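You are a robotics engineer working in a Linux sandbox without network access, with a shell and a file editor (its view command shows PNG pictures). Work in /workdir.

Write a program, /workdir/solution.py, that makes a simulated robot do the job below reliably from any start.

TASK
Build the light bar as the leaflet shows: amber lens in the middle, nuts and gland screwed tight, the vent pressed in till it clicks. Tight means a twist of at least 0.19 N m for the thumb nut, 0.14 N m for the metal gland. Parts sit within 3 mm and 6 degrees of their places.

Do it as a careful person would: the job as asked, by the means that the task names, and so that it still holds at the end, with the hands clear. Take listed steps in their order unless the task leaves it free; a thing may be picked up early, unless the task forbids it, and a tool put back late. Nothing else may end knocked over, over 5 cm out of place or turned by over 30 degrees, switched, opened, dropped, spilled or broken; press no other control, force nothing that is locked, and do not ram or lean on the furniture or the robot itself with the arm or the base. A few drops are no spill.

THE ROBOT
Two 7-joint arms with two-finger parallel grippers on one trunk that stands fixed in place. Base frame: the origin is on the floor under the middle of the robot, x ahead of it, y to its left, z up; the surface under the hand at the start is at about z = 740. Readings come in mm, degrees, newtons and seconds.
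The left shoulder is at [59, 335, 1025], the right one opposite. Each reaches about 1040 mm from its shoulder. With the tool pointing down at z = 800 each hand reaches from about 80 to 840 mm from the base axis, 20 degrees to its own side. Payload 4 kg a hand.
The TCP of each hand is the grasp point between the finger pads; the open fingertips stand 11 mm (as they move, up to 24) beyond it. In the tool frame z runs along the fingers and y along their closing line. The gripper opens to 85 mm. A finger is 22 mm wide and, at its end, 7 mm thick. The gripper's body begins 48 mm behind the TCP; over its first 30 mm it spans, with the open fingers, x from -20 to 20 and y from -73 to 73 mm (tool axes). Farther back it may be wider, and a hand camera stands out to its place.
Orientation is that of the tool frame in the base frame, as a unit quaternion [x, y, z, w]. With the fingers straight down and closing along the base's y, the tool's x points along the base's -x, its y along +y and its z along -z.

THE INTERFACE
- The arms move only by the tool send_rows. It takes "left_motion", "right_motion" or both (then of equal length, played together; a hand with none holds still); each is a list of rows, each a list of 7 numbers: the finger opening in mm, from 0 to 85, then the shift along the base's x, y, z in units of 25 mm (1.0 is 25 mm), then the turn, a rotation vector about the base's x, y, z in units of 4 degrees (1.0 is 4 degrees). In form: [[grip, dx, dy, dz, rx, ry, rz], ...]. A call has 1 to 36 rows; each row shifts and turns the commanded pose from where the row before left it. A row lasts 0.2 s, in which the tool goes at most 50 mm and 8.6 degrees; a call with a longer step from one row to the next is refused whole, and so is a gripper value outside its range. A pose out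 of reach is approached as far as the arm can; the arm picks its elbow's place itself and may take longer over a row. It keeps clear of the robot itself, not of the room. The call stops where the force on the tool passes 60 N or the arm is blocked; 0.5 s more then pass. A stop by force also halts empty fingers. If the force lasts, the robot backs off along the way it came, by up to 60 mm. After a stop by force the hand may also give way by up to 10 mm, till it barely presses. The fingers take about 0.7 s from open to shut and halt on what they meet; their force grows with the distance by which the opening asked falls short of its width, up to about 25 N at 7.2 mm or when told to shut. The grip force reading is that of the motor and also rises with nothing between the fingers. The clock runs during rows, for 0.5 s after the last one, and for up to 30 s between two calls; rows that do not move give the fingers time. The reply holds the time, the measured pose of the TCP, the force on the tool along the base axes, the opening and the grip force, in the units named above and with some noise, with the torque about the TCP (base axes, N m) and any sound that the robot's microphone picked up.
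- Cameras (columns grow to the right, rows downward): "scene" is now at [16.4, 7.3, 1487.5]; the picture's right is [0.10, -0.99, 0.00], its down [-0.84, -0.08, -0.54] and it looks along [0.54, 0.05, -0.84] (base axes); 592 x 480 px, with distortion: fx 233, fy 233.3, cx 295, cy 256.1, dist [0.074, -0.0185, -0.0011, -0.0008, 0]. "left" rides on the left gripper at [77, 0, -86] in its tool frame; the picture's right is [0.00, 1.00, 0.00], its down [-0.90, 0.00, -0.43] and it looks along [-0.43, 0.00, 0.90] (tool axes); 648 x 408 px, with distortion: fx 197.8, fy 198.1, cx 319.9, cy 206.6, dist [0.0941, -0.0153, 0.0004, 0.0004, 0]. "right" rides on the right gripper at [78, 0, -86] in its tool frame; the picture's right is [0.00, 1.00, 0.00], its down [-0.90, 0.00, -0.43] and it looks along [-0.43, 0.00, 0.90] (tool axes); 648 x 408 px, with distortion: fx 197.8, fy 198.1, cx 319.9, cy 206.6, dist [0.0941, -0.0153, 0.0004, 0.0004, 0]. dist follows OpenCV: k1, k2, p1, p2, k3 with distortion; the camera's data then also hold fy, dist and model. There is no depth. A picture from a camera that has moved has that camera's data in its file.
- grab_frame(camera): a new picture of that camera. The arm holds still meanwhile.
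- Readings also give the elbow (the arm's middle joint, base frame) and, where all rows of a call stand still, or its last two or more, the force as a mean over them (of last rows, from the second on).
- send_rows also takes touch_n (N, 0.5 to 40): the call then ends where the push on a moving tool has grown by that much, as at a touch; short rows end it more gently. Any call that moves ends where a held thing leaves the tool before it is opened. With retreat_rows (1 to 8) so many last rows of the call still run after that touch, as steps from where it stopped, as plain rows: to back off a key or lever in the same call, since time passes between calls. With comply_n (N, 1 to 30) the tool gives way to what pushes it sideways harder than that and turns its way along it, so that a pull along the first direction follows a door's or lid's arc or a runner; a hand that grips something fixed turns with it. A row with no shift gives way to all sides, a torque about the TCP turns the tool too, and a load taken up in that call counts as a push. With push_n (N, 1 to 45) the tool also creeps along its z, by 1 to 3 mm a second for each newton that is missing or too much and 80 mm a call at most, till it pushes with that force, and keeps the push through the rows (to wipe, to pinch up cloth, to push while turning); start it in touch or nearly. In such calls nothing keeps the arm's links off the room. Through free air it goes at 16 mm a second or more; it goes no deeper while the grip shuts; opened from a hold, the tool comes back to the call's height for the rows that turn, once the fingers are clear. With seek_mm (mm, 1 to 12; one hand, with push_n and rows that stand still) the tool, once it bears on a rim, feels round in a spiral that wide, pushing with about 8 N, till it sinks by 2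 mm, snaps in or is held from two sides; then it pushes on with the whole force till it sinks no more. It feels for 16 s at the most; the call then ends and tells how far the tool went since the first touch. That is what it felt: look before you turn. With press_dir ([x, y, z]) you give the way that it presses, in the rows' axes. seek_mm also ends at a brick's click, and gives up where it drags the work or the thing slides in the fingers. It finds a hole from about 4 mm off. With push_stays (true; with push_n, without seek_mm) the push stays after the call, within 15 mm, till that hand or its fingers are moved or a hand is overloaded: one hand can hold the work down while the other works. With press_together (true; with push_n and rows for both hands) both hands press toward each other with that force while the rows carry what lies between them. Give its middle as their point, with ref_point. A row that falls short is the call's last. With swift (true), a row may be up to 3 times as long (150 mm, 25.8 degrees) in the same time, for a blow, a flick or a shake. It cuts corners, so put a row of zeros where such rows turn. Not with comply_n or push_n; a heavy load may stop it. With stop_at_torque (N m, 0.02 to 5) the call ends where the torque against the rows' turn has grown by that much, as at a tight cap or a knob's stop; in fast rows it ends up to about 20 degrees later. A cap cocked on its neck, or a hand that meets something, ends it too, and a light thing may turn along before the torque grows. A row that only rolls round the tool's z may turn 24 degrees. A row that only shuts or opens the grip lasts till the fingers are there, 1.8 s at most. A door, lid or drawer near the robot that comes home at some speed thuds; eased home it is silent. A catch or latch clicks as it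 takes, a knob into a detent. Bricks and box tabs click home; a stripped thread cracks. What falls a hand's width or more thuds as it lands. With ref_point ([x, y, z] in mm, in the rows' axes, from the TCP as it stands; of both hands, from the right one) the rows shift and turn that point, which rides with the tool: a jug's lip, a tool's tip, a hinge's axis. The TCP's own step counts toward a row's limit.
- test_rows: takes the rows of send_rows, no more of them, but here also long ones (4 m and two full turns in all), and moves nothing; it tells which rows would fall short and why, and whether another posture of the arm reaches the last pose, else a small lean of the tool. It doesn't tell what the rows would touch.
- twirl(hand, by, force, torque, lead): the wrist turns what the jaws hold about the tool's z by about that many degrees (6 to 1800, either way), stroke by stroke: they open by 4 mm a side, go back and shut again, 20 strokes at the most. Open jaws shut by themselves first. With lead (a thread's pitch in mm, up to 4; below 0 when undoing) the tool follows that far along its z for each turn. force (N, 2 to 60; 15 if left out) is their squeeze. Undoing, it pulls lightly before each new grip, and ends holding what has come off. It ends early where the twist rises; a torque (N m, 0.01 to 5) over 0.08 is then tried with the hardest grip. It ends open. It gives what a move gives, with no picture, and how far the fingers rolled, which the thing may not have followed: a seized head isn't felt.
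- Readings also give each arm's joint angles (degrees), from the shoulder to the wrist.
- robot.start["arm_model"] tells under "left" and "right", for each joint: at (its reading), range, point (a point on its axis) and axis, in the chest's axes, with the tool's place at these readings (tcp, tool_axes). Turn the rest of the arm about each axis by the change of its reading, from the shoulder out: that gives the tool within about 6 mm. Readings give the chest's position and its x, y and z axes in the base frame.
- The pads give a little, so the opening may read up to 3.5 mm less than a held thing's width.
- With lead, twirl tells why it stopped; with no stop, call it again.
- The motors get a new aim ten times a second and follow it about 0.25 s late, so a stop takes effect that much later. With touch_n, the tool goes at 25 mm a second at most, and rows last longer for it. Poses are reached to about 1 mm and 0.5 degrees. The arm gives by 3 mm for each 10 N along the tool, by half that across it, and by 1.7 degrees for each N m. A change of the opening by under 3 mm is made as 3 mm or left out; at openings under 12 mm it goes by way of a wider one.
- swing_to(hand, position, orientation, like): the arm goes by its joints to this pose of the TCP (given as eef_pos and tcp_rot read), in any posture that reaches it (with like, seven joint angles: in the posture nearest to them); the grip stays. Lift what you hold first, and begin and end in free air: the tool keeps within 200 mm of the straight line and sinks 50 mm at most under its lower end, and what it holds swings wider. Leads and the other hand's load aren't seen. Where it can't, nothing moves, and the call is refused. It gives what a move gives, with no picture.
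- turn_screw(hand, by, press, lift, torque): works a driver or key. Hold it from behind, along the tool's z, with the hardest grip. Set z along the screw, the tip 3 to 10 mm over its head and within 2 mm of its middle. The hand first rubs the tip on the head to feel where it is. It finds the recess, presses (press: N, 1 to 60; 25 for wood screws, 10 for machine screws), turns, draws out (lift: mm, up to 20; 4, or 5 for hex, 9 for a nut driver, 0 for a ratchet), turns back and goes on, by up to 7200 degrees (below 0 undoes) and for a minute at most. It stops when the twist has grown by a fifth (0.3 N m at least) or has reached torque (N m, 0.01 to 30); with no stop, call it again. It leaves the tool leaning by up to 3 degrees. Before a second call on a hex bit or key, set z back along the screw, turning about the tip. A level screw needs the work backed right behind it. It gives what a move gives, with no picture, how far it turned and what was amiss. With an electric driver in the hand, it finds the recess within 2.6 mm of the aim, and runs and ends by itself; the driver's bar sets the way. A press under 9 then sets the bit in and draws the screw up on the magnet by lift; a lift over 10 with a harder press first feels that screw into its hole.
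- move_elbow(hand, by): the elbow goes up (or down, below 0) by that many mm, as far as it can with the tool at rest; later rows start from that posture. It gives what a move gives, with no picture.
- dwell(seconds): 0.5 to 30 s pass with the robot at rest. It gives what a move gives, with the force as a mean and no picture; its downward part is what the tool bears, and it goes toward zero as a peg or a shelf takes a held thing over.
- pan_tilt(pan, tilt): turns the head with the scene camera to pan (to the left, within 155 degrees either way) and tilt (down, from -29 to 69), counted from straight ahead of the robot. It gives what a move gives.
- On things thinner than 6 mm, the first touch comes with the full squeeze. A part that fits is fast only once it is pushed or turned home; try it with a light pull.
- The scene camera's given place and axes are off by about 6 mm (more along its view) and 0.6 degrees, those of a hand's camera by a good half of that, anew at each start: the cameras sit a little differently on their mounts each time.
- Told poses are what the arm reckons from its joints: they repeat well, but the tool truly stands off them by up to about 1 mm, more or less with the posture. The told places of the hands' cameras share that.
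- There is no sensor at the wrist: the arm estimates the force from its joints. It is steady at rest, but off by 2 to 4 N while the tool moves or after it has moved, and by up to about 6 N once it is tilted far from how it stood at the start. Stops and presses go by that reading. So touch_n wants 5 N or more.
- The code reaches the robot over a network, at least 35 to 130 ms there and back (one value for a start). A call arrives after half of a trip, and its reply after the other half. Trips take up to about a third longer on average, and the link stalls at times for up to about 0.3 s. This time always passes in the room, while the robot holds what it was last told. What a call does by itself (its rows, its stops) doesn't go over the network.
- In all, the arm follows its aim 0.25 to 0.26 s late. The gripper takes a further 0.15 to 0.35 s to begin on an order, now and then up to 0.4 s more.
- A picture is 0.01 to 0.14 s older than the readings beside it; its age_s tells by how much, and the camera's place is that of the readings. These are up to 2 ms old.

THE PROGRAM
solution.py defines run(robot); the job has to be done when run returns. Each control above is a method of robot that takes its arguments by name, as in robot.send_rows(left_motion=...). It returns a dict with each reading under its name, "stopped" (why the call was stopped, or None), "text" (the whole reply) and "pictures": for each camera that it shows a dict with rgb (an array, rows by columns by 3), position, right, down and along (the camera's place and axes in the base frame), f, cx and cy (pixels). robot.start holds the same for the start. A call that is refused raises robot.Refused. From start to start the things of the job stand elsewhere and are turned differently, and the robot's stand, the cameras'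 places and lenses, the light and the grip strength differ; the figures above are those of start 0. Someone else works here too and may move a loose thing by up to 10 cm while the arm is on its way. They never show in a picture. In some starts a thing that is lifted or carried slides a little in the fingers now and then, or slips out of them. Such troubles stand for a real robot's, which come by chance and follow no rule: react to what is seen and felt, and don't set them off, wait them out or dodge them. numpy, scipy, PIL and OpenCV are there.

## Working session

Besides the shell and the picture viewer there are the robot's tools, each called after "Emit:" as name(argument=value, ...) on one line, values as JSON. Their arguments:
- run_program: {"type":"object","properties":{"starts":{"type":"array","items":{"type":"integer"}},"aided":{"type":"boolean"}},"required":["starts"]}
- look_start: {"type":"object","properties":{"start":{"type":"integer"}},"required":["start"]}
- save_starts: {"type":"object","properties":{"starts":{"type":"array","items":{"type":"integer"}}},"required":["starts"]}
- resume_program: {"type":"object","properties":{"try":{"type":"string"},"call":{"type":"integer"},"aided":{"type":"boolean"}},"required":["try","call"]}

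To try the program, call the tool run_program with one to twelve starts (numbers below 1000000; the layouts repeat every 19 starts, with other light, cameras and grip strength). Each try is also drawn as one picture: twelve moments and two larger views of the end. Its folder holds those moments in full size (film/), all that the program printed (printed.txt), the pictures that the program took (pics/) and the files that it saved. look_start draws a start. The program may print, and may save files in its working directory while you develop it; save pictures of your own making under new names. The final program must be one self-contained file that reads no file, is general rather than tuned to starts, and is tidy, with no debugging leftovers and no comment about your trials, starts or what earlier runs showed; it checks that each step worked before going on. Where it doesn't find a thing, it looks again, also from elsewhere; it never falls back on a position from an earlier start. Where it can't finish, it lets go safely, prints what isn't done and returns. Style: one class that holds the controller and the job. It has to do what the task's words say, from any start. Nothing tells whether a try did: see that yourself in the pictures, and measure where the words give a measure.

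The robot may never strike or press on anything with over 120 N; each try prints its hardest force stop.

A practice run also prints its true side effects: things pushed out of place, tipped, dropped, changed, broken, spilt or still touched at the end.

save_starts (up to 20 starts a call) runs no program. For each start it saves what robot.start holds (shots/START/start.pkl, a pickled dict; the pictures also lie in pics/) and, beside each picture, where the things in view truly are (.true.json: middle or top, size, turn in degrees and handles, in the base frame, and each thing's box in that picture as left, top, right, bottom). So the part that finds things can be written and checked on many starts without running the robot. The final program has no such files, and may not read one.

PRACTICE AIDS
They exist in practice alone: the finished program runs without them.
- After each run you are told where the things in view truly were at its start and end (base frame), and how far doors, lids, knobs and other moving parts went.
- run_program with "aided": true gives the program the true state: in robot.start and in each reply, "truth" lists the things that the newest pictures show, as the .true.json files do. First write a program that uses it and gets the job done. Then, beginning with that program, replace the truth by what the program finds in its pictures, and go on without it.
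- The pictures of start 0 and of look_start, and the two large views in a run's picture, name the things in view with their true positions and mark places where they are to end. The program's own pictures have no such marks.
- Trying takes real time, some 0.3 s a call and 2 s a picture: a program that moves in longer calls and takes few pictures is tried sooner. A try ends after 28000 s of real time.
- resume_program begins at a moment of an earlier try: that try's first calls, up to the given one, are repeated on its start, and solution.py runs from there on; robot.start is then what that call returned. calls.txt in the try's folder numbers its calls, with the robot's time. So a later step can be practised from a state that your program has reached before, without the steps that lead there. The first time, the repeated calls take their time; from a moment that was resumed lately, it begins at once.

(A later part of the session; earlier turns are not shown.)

```bash
cd /workdir && sed -n 1,360p dev/c_job.py
```

```text
PLATE, RACK, TRAVEL, COVER = 23.5, 12., 130., -31.2
# How high above a thing's foot the fingertips take it, how wide it is there if not as wide as all over, and its top.
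TIPS = dict(driver=7., module=1.5, cup=15., flood=7., amber=7., gasket=-7., hood=22., nut=8., vent=11., gland=13.)
WAISTS = dict(hood=56., gland=26.)
TOPS = dict(base=24., gasket=16., hood=42.)
# A thread's pitch, the twist that it is tightened with, the stroke that there is room for, and how many strokes run free.
THREADS = dict(nut=Item(pitch=1., twist=.28, stroke=70., free=23), gland=Item(pitch=1.5, twist=.22, stroke=120., free=7))
# Where the camera hangs to look over the table: x, y and the tool's yaw.
OUTLOOKS = [(430, 130, 0), (430, 400, 0), (690, 330, 0), (690, -330, 0), (430, -400, 0), (430, -130, 0),
            (640, -30, 0), (560, -450, -50), (390, -220, 70), (390, 220, -70), (560, 480, 50), (760, 420, 30),
            (760, -420, -30)]
GROUND = np.stack(np.meshgrid(np.arange(200, 1100, 2.), np.arange(-800, 800, 2.), 0., indexing='ij'), -1)[:, :, 0]
NUDGES = [(0, 0), (-1.3, 0), (1.3, 0), (0, 1.3), (0, -1.3), (-2.6, 0), (2.6, 0), *itertools.product((-1.5, 1.5), repeat=2)]


def seat(kind, x, y=0., z=0., rim=0., yaw=0.):
    """A place on the base: z above its plate, rim how much higher the part first meets it, yaw that of the tool."""
    return Item(kind=kind, at=np.array([x, y, PLATE + z]), rim=rim, yaw=yaw, hand=None, spun=False)


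def leaflet():
    lamps = (-57.2, -10.2, 36.8)
    return ([seat('driver', -104.1, rim=9)] + [seat('module', x, rim=9) for x in lamps]
            + [seat('cup', x, z=2, rim=7.5) for x in lamps]
            + [seat(kind, x, z=22, rim=5) for kind, x in zip(('flood', 'amber', 'flood'), lamps)]
            + [seat('gasket', COVER, rim=14.6), seat('hood', COVER, z=4, rim=10.6)]
            + [seat('nut', COVER + x, y, 14.2, 6, 20 * np.sign(x * y)) for x, y in np.array(STUDS)[[0, 3, 1, 2]]]
            + [seat('gland', *GLAND_HOLE, z=-1, rim=2), seat('vent', *VENT_HOLE, z=-6.5, rim=6.5, yaw=90)])


def cells(grid, points):
    """What a map of the table holds at these points."""
    index = np.clip((points[..., :2] - GROUND[0, 0, :2]) / 2 + .5, 0, np.array(grid.shape) - 1).astype(int)
    return grid[index[..., 0], index[..., 1]]


def hull(opening):
    """Points on the underside of the hand, in the tool's frame."""
    half, tip = opening / 2, tip_reach(opening)
    return np.array([(x, side * (half + y), tip) for x in (-12, -6, 0, 6, 12) for y in (0, 4.5, 9) for side in (1, -1)]
                    + [(x, side * (half + y), tip - 40) for x in (-14, 14) for y in (20, 33) for side in (1, -1)]
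                    + [(x, y, -62) for x in (50, 104) for y in (-25, 25)]
                    + [(x, y, z) for x, y in ((-45, 0), (-30, 35), (-30, -35)) for z in (-85, -130, -190)])


def strain(hand, pos, rot):
    """How awkward a pose is for an arm; infinite where it is out of reach."""
    arm = pos + rot @ WRIST_AT - hand.shoulder
    length, twist = np.linalg.norm(arm), abs(wrap(heading(rot) - bearing(arm)))
    if not 295 < length < 722 or twist > 145:
        return np.inf
    pitch = np.arccos((length ** 2 + FOREARM ** 2 - UPPER_ARM ** 2) / (2 * FOREARM * length)) - np.arcsin(arm[2] / length)
    bend = -rot[:, 2] @ (arm * FLAT / np.linalg.norm(arm[:2]) * np.sin(pitch) + UP * np.cos(pitch))
    cramp = max(0, length - 680, 340 - length, 430 - np.linalg.norm(arm + 2 * hand.shoulder * (0, 1, 0)))
    return cramp / 10 + twist / 60 + 10 * max(0, .35 - bend) if bend > .1 else np.inf


def flipped(hand):
    """Whether the shoulder or the forearm has rolled over, which leaves the arm less room to turn."""
    return hand.joints[1] < -25 or abs(hand.joints[4]) > 100


def clash(hand, maps, pos, rot, opening):
    """How badly a hand would run into what stands on the table."""
    points = pos + hull(opening) @ rot.T
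    close, near = (cells(heights, points) - (points[:, 2] - hand.table - 3) for heights in maps)
    return 8. * np.sum(close > 3) + .5 * np.sum(near > 3)


def holding(hand, thing, yaw, lean=0., tilt=0.):
    """A grasp: the tool's pose, and where the thing then sits in the tool's frame.

    A fallen part that is taken with the tool leaning toward its top is held as the pose that it is to be put down in."""
    kind, spec, level, rot = thing.kind, KINDS[thing.kind], tool(yaw, lean), tool(yaw, lean, tilt)
    length, width, _ = spec.size
    width = length if spec.period and abs(wrap(yaw - thing.yaw, 180)) > 45 else WAISTS.get(part_of(kind), width)
    pose, foot = rz(thing.yaw if spec.period else yaw), np.zeros(3)
    if kind in FALLEN:
        kind = spec.then if lean == -30 and (yaw == thing.yaw or not spec.period) else kind
        turn = spec.tilt - getattr(KINDS[kind], 'tilt', 0)
        depth = min((HEADS[each] - 1.5 - 11 * abs(np.sin(slant))) / np.cos(slant)
                    for each, slant in zip((thing.kind, kind), np.radians([lean, lean + turn])))
        pose = pose @ spin([0, turn, 0])
        tips, foot = UP * HEADS[thing.kind] + level[:, 2] * min(depth, 9), UP * HEADS[thing.kind] - pose[:, 2] * HEADS[kind]
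    else:
        sag = 11 * np.sin(np.radians(lean))
        tips = UP * (max(TIPS[kind], hand.table + 1 - thing.pos[2]) + abs(sag)) + rz(yaw)[:, 0] * sag
    load = Item(kind=kind, width=width, drop=0., under=max(0, -tips[2]), rot=level.T @ pose,
                at=level.T @ (foot - tips) + UP * tip_reach(width))
    return Item(hand=hand, pos=thing.pos + tips - rot[:, 2] * tip_reach(width), rot=rot, load=load, opening=min(85, width + 14))


def setting(load, foot, yaw):
    """The tool's pose that stands a held thing on a spot."""
    rot = rz(yaw) @ load.rot.T
    return foot + UP * load.drop - rot @ load.at, rot


class Setback(Exception):
    """A step that didn't work and may be tried again."""


class LightBar:
    def __init__(self, robot):
        self.robot = robot
        self.hands = [Item(name=name, shoulder=at, mount=np.zeros(6), table=740., load=None, parked=False, rest=None)
                      for name, at in SHOULDERS.items()]
        self.snapped = False
        self.read(robot.start)
        for hand in self.hands:
            self.resync(hand)
            picture = robot.start['pictures'][hand.name]
            hand.lever = camera_axes(picture) @ (picture['position'] - hand.pos)
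            hand.opening = 85.
        self.ground = np.zeros(GROUND.shape[:2], np.int8)
        self.outlooks = itertools.cycle(OUTLOOKS)
        self.leads, self.long, self.todo, self.done = [], {}, leaflet(), []
        self.failed_grasps, self.retries = [], 0

    # Moving

    def read(self, reply):
        self.reply, self.clock = reply, reply.get('clock', getattr(self, 'clock', 0))  #dbg
        self.snapped |= 'snap' in reply.get('text', '')
        for line in reply.get('text', '').split('\n'):  #dbg
            if line.startswith('heard'): print('   ', line)  #dbg
        for hand in self.hands:
            if hand.name + '_eef_pos' in reply:
                hand.pos = np.array(reply[hand.name + '_eef_pos'], float)
                hand.rot = Rotation.from_quat(reply[hand.name + '_tcp_rot']).as_matrix()
                hand.width, hand.force = reply[hand.name + '_grip_width'], reply[hand.name + '_force'][2]
                hand.joints = reply[hand.name + '_joint angles']
        return reply

    def resync(self, hand):
        """Takes the pose that was reached as the commanded one; its yaw counts on past half a turn."""
        ahead = bearing(hand.pos + hand.rot @ WRIST_AT - hand.shoulder) - np.sign(hand.shoulder[1]) * hand.joints[6]
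        hand.aim = (hand.pos, hand.rot, ahead + wrap(heading(hand.rot) - ahead))

    def make_room(self, hand):
        """Only one arm at a time is out over the table."""
        if hand.parked:
            for other in self.hands:
                self.park(other)

    def rows(self, hand, poses, step, turn, trim=0.):
        """Rows through the poses that keep the wrist from winding up; trim makes up for part of the last error."""
        pos, rot, yaw = hand.aim
        pos, rot, rows = pos + trim * (hand.pos - pos), spin(trim * angles(hand.rot @ rot.T)) @ rot, []
        for goal, goal_rot in poses:
            ahead = bearing(goal + goal_rot @ WRIST_AT - hand.shoulder)
            swing = wrap(heading(goal_rot) - yaw)
            if abs(yaw + swing - ahead) > 170:
                swing = ahead + wrap(heading(goal_rot) - ahead) - yaw
            rest = angles(rz(-swing) @ goal_rot @ rot.T)
            count = int(max(np.linalg.norm(goal - pos) / step, (abs(swing) + np.linalg.norm(rest)) / turn)) + 1
            stages = [rz(swing * k) @ spin(rest * k) for k in np.linspace(0, 1, count + 1)]
            rows += [[float(hand.opening), *((goal - pos) / count / 25).tolist(), *(angles(b @ a.T) / 4).tolist()]
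                     for a, b in zip(stages, stages[1:])]
            pos, rot, yaw = goal, goal_rot, yaw + swing
        return rows, (pos, rot, yaw)

    def can_go(self, hand, *poses):
        self.make_room(hand)
        rows, _ = self.rows(hand, poses, 400, 60)
        try:
            text = self.robot.test_rows(**{hand.name + '_motion': rows})['text']
        except self.robot.Refused as why:
            print('   refused', why)  #dbg
            return False
        if 'fall short' in text: print('   no:', hand.name, poses[-1][0].round(), round(heading(poses[-1][1])), text[-150:])  #dbg
        return 'fall short' not in text

    def send(self, hand, rows, **guards):
        for first in range(0, len(rows), 36):
            stopped = self.read(self.robot.send_rows(**{hand.name + '_motion': rows[first:first + 36]}, **guards))['stopped']
            if stopped:
                print('   stop at', hand.pos, round(self.clock), hand.width)  #dbg
                self.resync(hand)
                raise Setback(f'the {hand.name} hand was stopped: {stopped}')

    def go(self, hand, *poses, step=40., trim=0., hold=0, give=12., **guards):
        self.make_room(hand)
        hand.parked = False
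        rows, hand.aim = self.rows(hand, poses, step, 8., trim)
        self.send(hand, rows + [[float(hand.opening), 0, 0, 0, 0, 0, 0]] * hold, **guards)
        if np.linalg.norm(hand.pos - hand.aim[0]) > give:
            print('   short', hand.pos, hand.aim[0], hand.joints)  #dbg
            self.resync(hand)
            raise Setback(f'the {hand.name} hand fell short')

    def grip(self, hand, opening):
        hand.opening = opening
        self.send(hand, [[float(opening), 0, 0, 0, 0, 0, 0]])

    def above(self, hand, pos, rot, height):
        """The pose raised to a height, and drawn toward the shoulder where the arm needs that."""
        pos = pos * FLAT + UP * max(height, pos[2])
        arm = pos + rot @ WRIST_AT - hand.shoulder
        spare = np.sqrt(724 ** 2 - arm[2] ** 2) / np.linalg.norm(arm[:2])
        return pos - arm * FLAT * max(0, 1 - spare), rot

    def route(self, hand, pos, rot, start=None):
        """Up, across at a safe height, and down."""
        here, here_rot = start or hand.aim[:2]
        height = max(hand.table + TRAVEL, min(here[2], pos[2]))
        rise = [(here + UP * 25, here_rot)] if here[2] < height - 40 else []
        return rise + [self.above(hand, here, here_rot, height), self.above(hand, pos, rot, height), (pos, rot)]

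    def park(self, hand):
        """Takes a hand to the side, and brings its arm back to its usual posture if the wrist has flipped over."""
        if hand.parked:
            return
        pos, rot = np.array([380., np.sign(hand.shoulder[1]) * 540, 1000.]), tool(0)
        if flipped(hand) and hand.rest and not hand.load:
            print('   unflip', hand.name, hand.joints)  #dbg
            with contextlib.suppress(Setback):
                self.go(hand, *self.route(hand, pos, rot)[:-2], (pos, tool(heading(hand.rot))))
            self.read(self.robot.swing_to(hand=hand.name, position=pos.tolist(), like=hand.rest,
                                          orientation=Rotation.from_matrix(rot).as_quat().tolist()))
            print('   unflipped', hand.pos, hand.joints)  #dbg
            self.resync(hand)
        self.go(hand, *self.route(hand, pos, rot))
        hand.parked, hand.rest = True, hand.rest or list(hand.joints)

    def sink(self, hand, pos, rot, rim):
        """Lowers the tool toward a pose in small steps till it bears; returns how far above the pose that is."""
        self.go(hand, (pos + UP * (rim + 5), rot), step=5, trim=1, hold=2, touch_n=10)
        free = hand.force
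        for height in np.arange(rim + 3.5, -9, -1.5):
            self.go(hand, (pos + UP * height, rot), trim=.6 * (height > rim and hand.force - free < 2.5), hold=2)
            if hand.force - free > 5:
                return hand.pos[2] - pos[2]
        return -np.inf

    # Seeing

    def look(self, hand):
        """A picture of a hand's camera, placed by the TCP's reading so that seeing and moving share one frame."""
        picture = self.read(self.robot.grab_frame(camera=hand.name))['pictures'][hand.name]
        axes = camera_axes(picture)
        view = remount(Item(rgb=picture['rgb'].astype(np.float32), pos=hand.pos + axes.T @ hand.lever, rot=axes,
                            tool_pos=hand.pos, tool_rot=hand.rot,
                            **{key: picture[key] for key in ('f', 'fy', 'cx', 'cy', 'dist')}), hand.mount)
        view.hidden = view.fingers = finger_mask(view, hand)
        if hand.load:
            length, width, top = KINDS[hand.load.kind].size
            box = np.array(list(itertools.product((-length / 2 - 4, length / 2 + 4), (-width / 2 - 4, width / 2 + 4),
                                                  (0, TOPS.get(hand.load.kind, top + 12)))))
            view.hidden = view.fingers | blot(view, hand.pos + (hand.load.at + box @ hand.load.rot.T) @ hand.rot.T)
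        self.keep(hand, view, picture['rgb'])  #dbg
        balance(view, hand.table)
        return view

    def peer(self, hand, spot, height, yaw, leans=(15, 25, 35, 45, 0), maps=None):
        """A picture from straight above a spot, or None if that is out of reach; it also renews the map of the table."""
        if flipped(hand) and not hand.load:
            self.park(hand)
        for rise, turn, lean in itertools.product((0, 30), (0, 60, -60, 110, -110), [None] if hand.load else leans):
            rot = rz(yaw + turn - heading(hand.load.rot.T)) @ hand.load.rot.T if hand.load else tool(yaw + turn, lean)
            pos = spot * FLAT + UP * (hand.table + height + rise) - rot @ CAMERA_AT
            clear = not maps or clash(hand, maps, pos, rot, 85) < 8
            if clear and strain(hand, pos, rot) < np.inf and self.can_go(hand, *self.route(hand, pos, rot)):
                break
        else:
            return None
        path = self.route(hand, pos, rot)
        if not hand.load:
            if hand.opening < 85 and hand.pos[2] < hand.table + 100:
                self.go(hand, *path[:-2])
                path = path[-2:]
            hand.opening = 85.
        self.go(hand, *path, hold=2)
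        view = self.look(hand)
        image, valid = sample(view, GROUND + UP * (hand.table + 4))
        valid &= np.linalg.norm((GROUND - view.pos)[..., :2], axis=2) < 1.1 * height
        table = ndimage.median_filter(classes(image, 2.)['table'], 3)
        self.ground[valid] = np.where(table, 1, -1)[valid]
        return view

    def heights(self, thing=None):
        """Maps of how high things stand on the table, a close one and one with a margin, without the given thing."""
        taken = cv2.morphologyEx(np.uint8(self.ground < 1), cv2.MORPH_CLOSE, disc(5))
        wide = cv2.dilate(cv2.morphologyEx(taken, cv2.MORPH_OPEN, disc(27)), disc(11)) & taken
        base = self.long['base']
        heights = np.where((wide > 0) & (GROUND[..., 0] > base.pos[0] + 130), 300, 28 * taken).astype(np.float32)
        for name, other in self.long.items():
            depth = beyond(other, GROUND)
            heights[depth < 40] = np.minimum(heights[depth < 40], TOPS[name])
            heights[depth < 0] = TOPS[name]
        heights[beyond(Item(kind='hood', pos=base.pos + base.rot[:, 0] * COVER, yaw=base.yaw), GROUND) < 0] = 66
        if thing:
            heights[beyond(thing, GROUND) < dict(driver=13, gasket=25, hood=25).get(thing.kind, 6)] = 0
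        return heights, cv2.dilate(heights, disc(7))

    def nearest_hand(self, spot):
        return min(self.hands, key=lambda hand: gap(spot, hand.shoulder))

    def sight(self, hand, view, part, middle, half):
        """The loose parts of a kind that a picture shows, upright or fallen over."""
        level = middle * FLAT + UP * (hand.table + RACK * (part == 'gasket'))
        finds = [find for kind in KINDS if part_of(kind) == part and KINDS[kind].looks for find in scan(view, kind, level, half)]
        return [find for find in finds if all(beyond(thing, find.pos) > 0 for name, thing in self.long.items()
                                              if name in ('base', 'hood') and name != part)]

    def survey(self):
        x, y, yaw = next(self.outlooks)
        spot = np.array([x, y, 0.])
        hand = self.nearest_hand(spot)
        view = self.peer(hand, spot, 330, yaw, (25, 10, 40))
        for part in {'base', *(step.kind for step in self.todo)} if view else ():
            for find in self.sight(hand, view, part, spot, 420 if part in TOPS else 300):
                find.kind, find.alone = part, find.alone * (.7 if find.kind in FALLEN else 1)
                twins = [lead for lead in self.leads if lead.kind == part and gap(lead.pos, find.pos) < 25]
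                self.leads = [lead for lead in self.leads if not any(lead is twin for twin in twins)]
                self.leads.append(max(twins + [find], key=lambda lead: lead.alone))
                if part == 'hood' and find.alone > .75:
                    self.long.setdefault(part, find)

    def remember(self, spot, part=None):
        """Notes the first place to look for a part, by default the one that is next."""
        self.leads.append(Item(kind=part or self.todo[0].kind, pos=spot, yaw=0., alone=2.))

    def inspect(self, hand, lead):
        """Measures a thing from close above, and follows it if it has been moved; None if it isn't there."""
        part, long = part_of(lead.kind), lead.kind in TOPS
        for _ in range(3):
            if long:
                view = self.peer(hand, lead.pos, 230, 0)
            else:
                yaw = bearing(lead.pos - hand.shoulder) + (0, 50, -50)[self.retries % 3]
                view = self.peer(hand, lead.pos, 150 if part == 'gland' else 175, yaw, maps=self.heights(lead))
            finds = self.sight(hand, view, part, lead.pos, 260 if long else 130) if view else []
            things = (measured(view, [find for find in finds if find.kind == part])
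                      or measured(view, [find for find in finds if find.kind != part]))
            print('   inspect', hand.name, lead.kind, lead.pos.round(), [f.kind for f in finds], [(t.kind, *t.pos.round(1), round(t.yaw, 1), round(t.share, 2)) for t in things])  #dbg
            if not things:
                return None
            lead = min(things, key=lambda thing: gap(thing.pos, lead.pos) / 50 - thing.share)
            if gap(lead.pos, view.pos) < 20:
                if long:
                    self.long[part] = lead
                return lead
        return None

    def find(self, part):
        """Follows up the places where a part was seen, and looks over the table from place after place, till it is measured."""
        tried = []
        for count in range(len(OUTLOOKS) + 1):
            least = .78 if count < 3 else .45 if count < 7 else 0
            while fair := [i for i, lead in enumerate(self.leads) if lead.kind == part and lead.alone > least
                           and all(gap(lead.pos, spot) > 15 for spot in tried)]:
                lead = self.leads.pop(max(fair, key=lambda i: self.leads[i].alone))
                if thing := self.inspect(self.nearest_hand(lead.pos), lead):
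                    return thing
                tried.append(lead.pos)
            self.survey()
        raise Setback(f'no {part} in sight')
```

```bash
cd /workdir && sed -n 360,720p dev/c_job.py; cat dev/z_dbg.py
```

```text
        raise Setback(f'no {part} in sight')

    def overlook(self, hand, step, height=235):
        """A picture of the base from above a place on it."""
        base = self.long['base']
        view = self.peer(hand, base.pos + base.rot[:, 0] * step.at[0] * .7, height, 0, (0, 15, 30))
        if not view:
            raise Setback('the base is out of reach')
        return view

    def locate(self, hand, step):
        """Measures the base afresh; returns where a place on it is, and the picture."""
        base, edges, view = self.long['base'], KINDS['base'].edges, self.overlook(hand, step)
        cover = next((kind for kind in ('hood', 'gasket') if kind in self.done), None)
        if cover:
            plate, outline, free = edges[0], KINDS[cover].edges[0], edges[0].points[:, 0] > 115
            edges = [Item(**{**vars(plate), 'points': plate.points[free], 'normals': plate.normals[free]}), *edges[1:],
                     Item(**{**vars(outline), 'points': outline.points + (COVER, 0, PLATE + 4 * (cover == 'hood'))})]
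        found = fit(view, edges, base.pos * FLAT + UP * hand.table, base.rot, (6, 6, .3, 0, 0, 3), (6, 3, 1.5))
        print('   base', hand.name, found.pos.round(1), round(found.yaw, 2), round(found.share, 2), found.hits)  #dbg
        if found.share < .5:
            self.remember(base.pos, 'base')
            self.find('base')
            raise Setback('the base is not where it was')
        self.long['base'] = Item(kind='base', **vars(found))
        return found.pos + found.rot @ step.at, view

    def shows(self, hand, step, height):
        """Whether the outline of a part is seen in its place."""
        base, spec, view = self.long['base'], KINDS[step.kind], self.overlook(hand, step, height)
        found = fit(view, spec.edges[:1], base.pos + base.rot @ step.at, base.rot, (2, 2, 0, 0, 0, 3 * bool(spec.period)), (2, 1.5))
        print('   confirm', (found.pos - base.pos - base.rot @ step.at)[:2].round(1), round(found.share, 2))  #dbg
        return found.share > (.3 if step.kind in ('cup', 'nut') else .6)

    def calibrate(self, hand):
        """Finds how the camera sits on its mount, and the table's height, from views all round the gasket."""
        gasket = self.long.get('gasket') or self.find('gasket')
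        hand.mount, fits = np.zeros(6), []
        for turn, height, lean in ((110, 260, 0), (110, 190, 20), (55, 190, -12), (0, 190, 0), (0, 270, 25),
                                   (-55, 190, -12), (-110, 190, 20), (-110, 260, 0)):
            view = self.peer(hand, gasket.pos, height, bearing(gasket.pos - hand.shoulder) + turn, [lean])
            if view and not flipped(hand):
                start = fits[-1] if fits else gasket
                fits.append(fit(view, KINDS['gasket'].edges, start.pos, rz(start.yaw), (20, 20, 10, 1, 1, 10), (14, 7, 3, 1.5)))

        def errors(x):
            return np.concatenate([misfit(edge, x[6:9], rz(x[9]), remount(edge.view, x)) + x[10]
                                   for each in fits for edge in each.found] + [x[:6] / [10, 10, 10, 1, 1, 1]])

        good = len(fits) > 3 and min(each.share for each in fits) > .7
        if good:
            answer = least_squares(errors, np.r_[np.zeros(6), fits[0].pos, fits[0].yaw, 0], loss='cauchy', f_scale=.5)
            print('   calibrate', hand.name, answer.x.round(2), np.percentile(abs(answer.fun), [50, 90]).round(2))  #dbg
            good = np.percentile(abs(answer.fun), 90) < 1.4
        if not good:
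            self.long.pop('gasket', None)
            raise Setback(f'the views of the {hand.name} camera do not agree')
        hand.mount, hand.table = answer.x[:6], answer.x[8] - RACK
        self.long['gasket'] = Item(kind='gasket', pos=answer.x[6:9], yaw=answer.x[9])
        self.remember(answer.x[6:9], 'gasket')

    # Planning

    def seating(self, hand, load, step):
        """The easier of the two yaws that a held part can be seated at, with the strain of it."""
        base = self.long['base']
        return min((strain(hand, *setting(load, base.pos + base.rot @ step.at, yaw)), yaw)
                   for yaw in base.yaw + step.yaw + np.array([0, 180]))

    def seated(self, hand, step):
        """A part as it sits in its place, and the easier of the two grasps that put it there."""
        base = self.long['base']
        thing = Item(kind=step.kind, pos=base.pos + base.rot @ step.at, yaw=base.yaw)
        grasps = [holding(hand, thing, base.yaw + step.yaw + turn) for turn in (0, 180)]
        return thing, min(grasps, key=lambda grasp: strain(hand, grasp.pos, grasp.rot))

    def grasps(self, thing, step, first=None):
        """The ways to take a thing, best first; ready marks those that need no new grip for what comes next."""
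        maps, spec, options = self.heights(thing), KINDS[thing.kind], []
        yaws = thing.yaw + np.arange(0, 360, 15 if not spec.period else 90 if thing.kind in ('driver', 'module') else 180)
        leans = [0] if thing.kind == 'gasket' else [-30] * (thing.kind in FALLEN) + [-15, 0, 15, 30, 45]
        tilts = [0, 6, -6, 12, -12] if thing.kind == 'hood' else [0]
        for hand, yaw, lean, tilt in itertools.product(self.hands, yaws, leans, tilts):
            grasp = holding(hand, thing, yaw, lean, tilt)
            cost = strain(hand, grasp.pos, grasp.rot)
            if cost == np.inf:
                continue
            square = not spec.period or abs(wrap(yaw - thing.yaw, 180)) < 45
            upright = not tilt and 0 <= lean <= (0 if step.kind in ('nut', 'gland', 'vent') else 15)
            after = self.seating(hand, grasp.load, step)[0] if square and upright else np.inf
            if thing.kind in FALLEN:
                after = np.inf if grasp.load.kind == thing.kind else 0
            cost += sum(4 + 8 * (np.linalg.norm(angles(old.rot @ grasp.rot.T)) < 25)
                        for old in self.failed_grasps if old.hand is hand and gap(old.pos, grasp.pos) < 40)
            grasp.ready = after < np.inf
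            grasp.cost = (cost + min(after, 16) + clash(hand, maps, grasp.pos, grasp.rot, grasp.opening)
                          + abs(lean) * (.3 if grasp.ready else .1) + abs(tilt) + (hand is not first))
            options.append(grasp)
        return sorted(options, key=lambda grasp: grasp.cost)

    def spare_spot(self, hand, step):
        """A free spot and a yaw from where the held thing can be taken for what comes next; else those that it came from."""
        load, maps, options = hand.load, self.heights(), []
        room = 2 * ndimage.distance_transform_edt(maps[0] == 0)
        length, width, _ = KINDS[load.kind].size
        spine = np.linspace(width - length, length - width, 7)[:, None] / 2
        for spot in GROUND[::12, ::12][room[::12, ::12] > width / 2 + 25] + UP * hand.table:
            for yaw in np.arange(0, 360, 30.):
                pos, rot = setting(load, spot, yaw)
                cost = strain(hand, pos, rot)
                space = cells(room, spot + spine * rz(yaw)[:, 0]).min() - width / 2
                if cost < np.inf and space > 25:
                    cost += gap(spot, hand.pos) / 150 + max(0, 60 - space) / 8
                    cost += min(max(0, gap(spot, other.shoulder) - 640, 360 - gap(spot, other.shoulder)) / 5
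                                + 50 * (gap(self.long['base'].pos + self.long['base'].rot @ step.at, other.shoulder) > 710)
                                for other in self.hands)
                    options.append((cost, spot, yaw))
        for _, spot, yaw in sorted(options, key=lambda option: option[0]):
            if clash(hand, maps, *setting(load, spot, yaw), load.width + 14) < 1:
                ways = self.grasps(Item(kind=load.kind, pos=spot, yaw=yaw), step, hand)
                if ways and ways[0].ready and self.can_go(hand, *self.route(hand, *setting(load, spot, yaw))):
                    return spot, yaw
        return load.origin

    # Handling

    def take(self, thing, grasp):
        hand, pos, rot, load = grasp.hand, grasp.pos, grasp.rot, grasp.load
        hand.opening = grasp.opening
        self.remember(thing.pos)
        self.failed_grasps.append(grasp)
        self.go(hand, *self.route(hand, pos - rot[:, 2] * (40 if thing.kind == 'gasket' else 35), rot), hold=2)
        if thing.kind not in FALLEN and beyond(self.long['base'], thing.pos) > 0:
            now = measure(self.look(hand), thing)
            print('   hover', (now.pos - thing.pos).round(1), round(now.yaw - thing.yaw, 1), round(now.share, 2))  #dbg
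            if gap(now.pos, thing.pos) > 6 or now.share < KINDS[thing.kind].share / 2:
                raise Setback(f'the {thing.kind} has moved')
        if thing.kind == 'gasket':
            self.go(hand, (pos + UP * 18, rot), trim=1, hold=2)
            self.go(hand, (pos + UP * 15, rot), trim=.7, hold=2)
            self.go(hand, (pos, rot), trim=.5, step=1.5, hold=1, touch_n=7)
        else:
            self.go(hand, (pos - rot[:, 2] * 3, rot), trim=1, hold=1, touch_n=9)
            self.go(hand, (pos, rot), trim=.7, hold=1)
        self.grip(hand, load.width - (14 if part_of(thing.kind) in WAISTS else 10))
        load.at = load.at + rot.T @ (pos - hand.pos) * (1, 0, 1)
        print('   took', thing.kind, 'err', (rot.T @ (hand.pos - pos)).round(1), 'width', hand.width)  #dbg
        if abs(hand.width - load.width) > 6:
            self.release(hand)
            raise Setback(f'the {thing.kind} is not between the fingers')
        self.failed_grasps.pop()
        hand.load, load.origin = load, (thing.pos, bearing(rot @ load.rot[:, 0]))
        load.view = self.look(hand)
        self.leads = [lead for lead in self.leads if gap(lead.pos, thing.pos) > 25]
        self.long.pop(thing.kind, None)
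        self.go(hand, (pos + UP * 25, rot), step=12, hold=1)
        self.check_load(hand)

    def check_load(self, hand):
        if hand.width < hand.load.width - 6:
            raise Setback(f'the {hand.load.kind} has slipped out')

    def release(self, hand):
        width, hand.load = hand.width, None
        self.grip(hand, min(85, width + 9))
        pos, rot, _ = hand.aim
        self.go(hand, (pos - rot[:, 2] * 30 + UP * 5, rot), step=12)

    def set_aside(self, hand, step):
        """Puts the held thing down on free table; returns where."""
        spot, yaw = self.spare_spot(hand, step)
        self.peer(hand, spot, 235, heading(setting(hand.load, spot, yaw)[1]))
        spot, yaw = self.spare_spot(hand, step)
        pos, rot = setting(hand.load, spot, yaw)
        print('   aside', spot.round(), yaw, round(heading(rot)))  #dbg
        self.go(hand, *self.route(hand, pos + UP * 25, rot), hold=1)
        self.check_load(hand)
        with contextlib.suppress(Setback):
            self.sink(hand, pos, rot, 8)
        print('   set down at', (hand.pos - pos).round(1))  #dbg
        thing = Item(kind=hand.load.kind, pos=spot, yaw=yaw)
        self.remember(spot)
        self.release(hand)
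        return thing

    def fetch(self, step):
        """Gets a part into a hand in the grip that it is seated with; returns that hand."""
        thing = self.find(step.kind)
        hand = self.nearest_hand(thing.pos)
        for _ in range(10):
            for grasp in self.grasps(thing, step, hand)[:25]:
                if self.can_go(grasp.hand, *self.route(grasp.hand, grasp.pos, grasp.rot)):
                    break
                self.failed_grasps.append(grasp)
            else:
                raise Setback(f'the {step.kind} is out of reach')
            print('   grasp', grasp.hand.name, round(heading(grasp.rot)), 'z', grasp.rot[:, 2].round(2), grasp.ready, round(grasp.cost, 1))  #dbg
            if grasp.hand is hand:
                self.take(thing, grasp)
                if grasp.ready and thing.kind not in FALLEN:
                    return hand
                thing = self.set_aside(hand, step)
                hand = self.grasps(thing, step, hand)[0].hand
            else:
                hand = grasp.hand
            thing = self.inspect(hand, thing)
            if not thing:
                raise Setback(f'the {step.kind} is not where it was seen')
        raise Setback(f'the {step.kind} could not be taken')

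    def place(self, hand, step):
        """Seats the held part; where it rides on its pins or studs, it is lifted and tried a little to the side."""
        load, self.snapped = hand.load, False
        foot, view = self.locate(hand, step)
        load.drop, yaw = slippage(view, load), self.seating(hand, load, step)[1]
        self.go(hand, *self.route(hand, *setting(load, foot + UP * (step.rim + 14), yaw)), hold=2)
        print('   drop', load.drop, end='')  #dbg
        load.drop = slippage(self.look(hand), load)
        print(' drop', load.drop)  #dbg
        self.check_load(hand)
        pos, rot = setting(load, foot, yaw)
        for nudge in NUDGES:
            height = self.sink(hand, pos + rot[:, :2] @ nudge * FLAT, rot, step.rim)
            print('   seat', nudge, round(height, 1), 'err', (hand.pos - pos).round(1), angles(hand.rot @ rot.T).round(1), round(hand.force, 1))  #dbg
            if -3.5 < height < min(3.5, step.rim / 2) + load.under:
                self.release(hand)
                self.confirm(hand, step)
                return
            self.go(hand, (pos + UP * (max(height, step.rim) + 9), rot))
            if height > step.rim + 3:
                break
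        raise Setback(f'the {step.kind} does not go into its place')

    def confirm(self, hand, step):
        """Checks that a part that was let go over its place sits there; one that is stuck askew is taken off again."""
        if not any(self.shows(hand, step, height) for height in (235, 190)):
            if step.kind != 'gasket':
                self.take(*self.seated(hand, step))
            raise Setback(f'the {step.kind} is not in its place')
        step.hand = hand

    def straddle(self, hand, step):
        """Lowers the open fingers round a part that stands on its thread; returns that pose."""
        _, grasp = self.seated(hand, step)
        pos, rot = grasp.pos, rz(THREADS[step.kind].stroke / 2) @ grasp.rot
        hand.opening = grasp.load.width + 11
        self.go(hand, *self.route(hand, pos + UP * 25, rot), hold=1)
        self.go(hand, (pos + UP * 3, rot), trim=1, hold=1, touch_n=9)
        self.go(hand, (pos, rot), trim=.7, hold=1)
        return pos, rot

    def screw(self, hand, step):
        """Runs a nut or the gland down its thread, then tightens it till the twist is reached twice in a row."""
        thread, width, stops = THREADS[step.kind], WAISTS.get(step.kind, KINDS[step.kind].size[1]), 0
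        if not step.spun:
            self.straddle(hand, step)
            step.spun, count = True, int(np.ceil(thread.stroke / 20))
            self.send(hand, thread.free * [[opening, 0, 0, 0, 0, 0, way * turn / 4]
                                           for opening, way in ((width - 11, -1), (width + 9, 1))
                                           for turn in [0] + count * [thread.stroke / count]])
            self.locate(hand, step)
        pos, rot = self.straddle(hand, step)
        for _ in range(thread.free + 10):
            reply = self.read(self.robot.twirl(hand=hand.name, by=thread.stroke, force=30, torque=thread.twist, lead=thread.pitch))
            self.resync(hand)
            hand.opening = hand.width
            print('   twirl', round(self.clock), (hand.pos - pos).round(1), hand.width, [l for l in reply['text'].split('\n') if l.startswith(('fingers', 'strokes', 'stopped'))])  #dbg
            if hand.width < width:
                step.hand, step.spun = None, False
                raise Setback(f'the {step.kind} is not on its thread')
            stops = stops + 1 if 'torque asked' in (reply['stopped'] or '') else 0
            if stops == 2:
                return
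            self.go(hand, (pos, rot), hold=1)
        raise Setback(f'the {step.kind} does not get tight')

    def press(self, hand, step):
        """Presses the vent home with the shut fingers till it clicks."""
        _, grasp = self.seated(hand, step)
        pos, rot = grasp.pos + UP * (KINDS['vent'].size[2] - TIPS['vent']), grasp.rot
        hand.opening = 0.
        self.go(hand, *self.route(hand, pos + UP * 25, rot), hold=1)
        self.go(hand, (pos + UP * 9, rot), trim=1, hold=2)
        free = hand.force
        for height in np.arange(7., -34, -2.):
            if self.snapped or hand.force - free > 50:
                break
            self.go(hand, (pos + UP * height, rot), hold=2, give=40)
            print('   press', height, (hand.pos - pos).round(1), round(hand.force - free, 1))  #dbg
        self.go(hand, (pos + UP * 30, rot))
        if not self.snapped:
            raise Setback('the vent has not clicked')

    # The job

    def find_base(self):
        for _ in range(6):
            self.survey()
        self.find('base')

    def build(self, step):
        if not step.hand:
            self.place(self.fetch(step), step)
        elif 'hood' in self.done:
            self.locate(step.hand, step)
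        if step.kind in THREADS:
            self.screw(step.hand, step)
        elif step.kind == 'vent':
            self.press(step.hand, step)

    def recover(self):
        """Leaves the hands empty and clear after a setback; a part that slipped out may have dropped into its place."""
        for hand in self.hands:
            if hand.load and hand.width > hand.load.width - 6:
                self.set_aside(hand, self.todo[0])
            elif hand.load:
                spot = hand.pos
                self.remember(spot)
                self.release(hand)
                if beyond(self.long['base'], spot) < 0:
                    self.confirm(hand, self.todo[0])

    def attempt(self, action, *args):
        self.failed_grasps = []
        for self.retries in range(10):
            try:
                if self.retries:
                    self.recover()
                action(*args)
                return True
            except (Setback, self.robot.Refused) as why:
                print('Setback:', why)
        return False

    def run(self):
        going = (all(self.attempt(action, hand) for action in (self.park, self.calibrate) for hand in self.hands)
                 and self.attempt(self.find_base))
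        while going and self.todo:
            print('STEP', self.todo[0].kind, self.todo[0].at[:2], round(self.clock))  #dbg
            going = self.attempt(self.build, self.todo[0])
            if going:
                self.done.append(self.todo.pop(0).kind)
        self.final()  #dbg
        self.attempt(self.recover)
        for hand in self.hands:
            self.attempt(self.park, hand)
        print('Not done: ' + ', '.join(step.kind for step in self.todo) if self.todo else 'The light bar is built.')


def run(robot):
    LightBar(robot).run()


import pickle, sys, traceback
np.set_printoptions(suppress=True, linewidth=200, precision=2, legacy='1.25')
LOG = []
import builtins, io
TEXT = io.StringIO()
def print(*a, **k): builtins.print(*a, **{**k, 'file': TEXT})
def keep(self, hand, view, rgb):
    f = sys._getframe(2); tag = f.f_code.co_name
    if tag == 'peer': tag = f.f_back.f_code.co_name
    if tag == 'overlook': tag = f.f_back.f_back.f_code.co_name
    if tag == 'take': tag += ':held' if hand.load else ':hover'
    print(f'   [{len(LOG)} {tag}]', end='')
    LOG.append(dict(tag=tag, kind=self.todo[0].kind if self.todo else '', step=self.todo[0].at if self.todo else None, cam=hand.name,
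                    view={**vars(view), 'rgb': rgb, 'hidden': None, 'fingers': None},
                    hand={**vars(hand), 'load': hand.load and {k: v for k, v in vars(hand.load).items() if k != 'view'}}, clock=self.clock,
                    base=(lambda b: b and (b.pos, b.yaw))(self.long.get('base')), truth=self.reply.get('truth')))
LightBar.keep = keep
def final(self):
    try:
        h = self.hands[1]; b = self.long['base']
        if not h.load and not self.todo:
            self.robot.pan_tilt(pan=150, tilt=-20); self.robot.grab_frame(camera='scene'); self.park(self.hands[0]); self.robot.grab_frame(camera='left')
            self.peer(h, b.pos + b.rot @ [156, 0, 0], 210, b.yaw, (45, 35, 25))
            print('FINAL', round(self.clock), [(t['name'][-6:], t['centre'], t['tilt']) for t in self.reply.get('truth') or [] if 'gland' in t['name'] or 'vent' in t['name']])
            self.robot.pan_tilt(pan=-25, tilt=57)
    except Exception as e: print(e)
LightBar.final = final
def run(robot):
    try:
        job = LightBar(robot)
        if ONLY: job.todo = [s for s in job.todo if s.kind in ONLY]
        job.run()
    except Exception: print(traceback.format_exc())
    finally:
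        pickle.dump(LOG, open('log.pkl', 'wb')); open('dev.txt', 'w').write(TEXT.getvalue())
        builtins.print(TEXT.getvalue().count('Setback:'), 'setbacks;', TEXT.getvalue().strip().split('\n')[-1][-100:])
ONLY = ()
```

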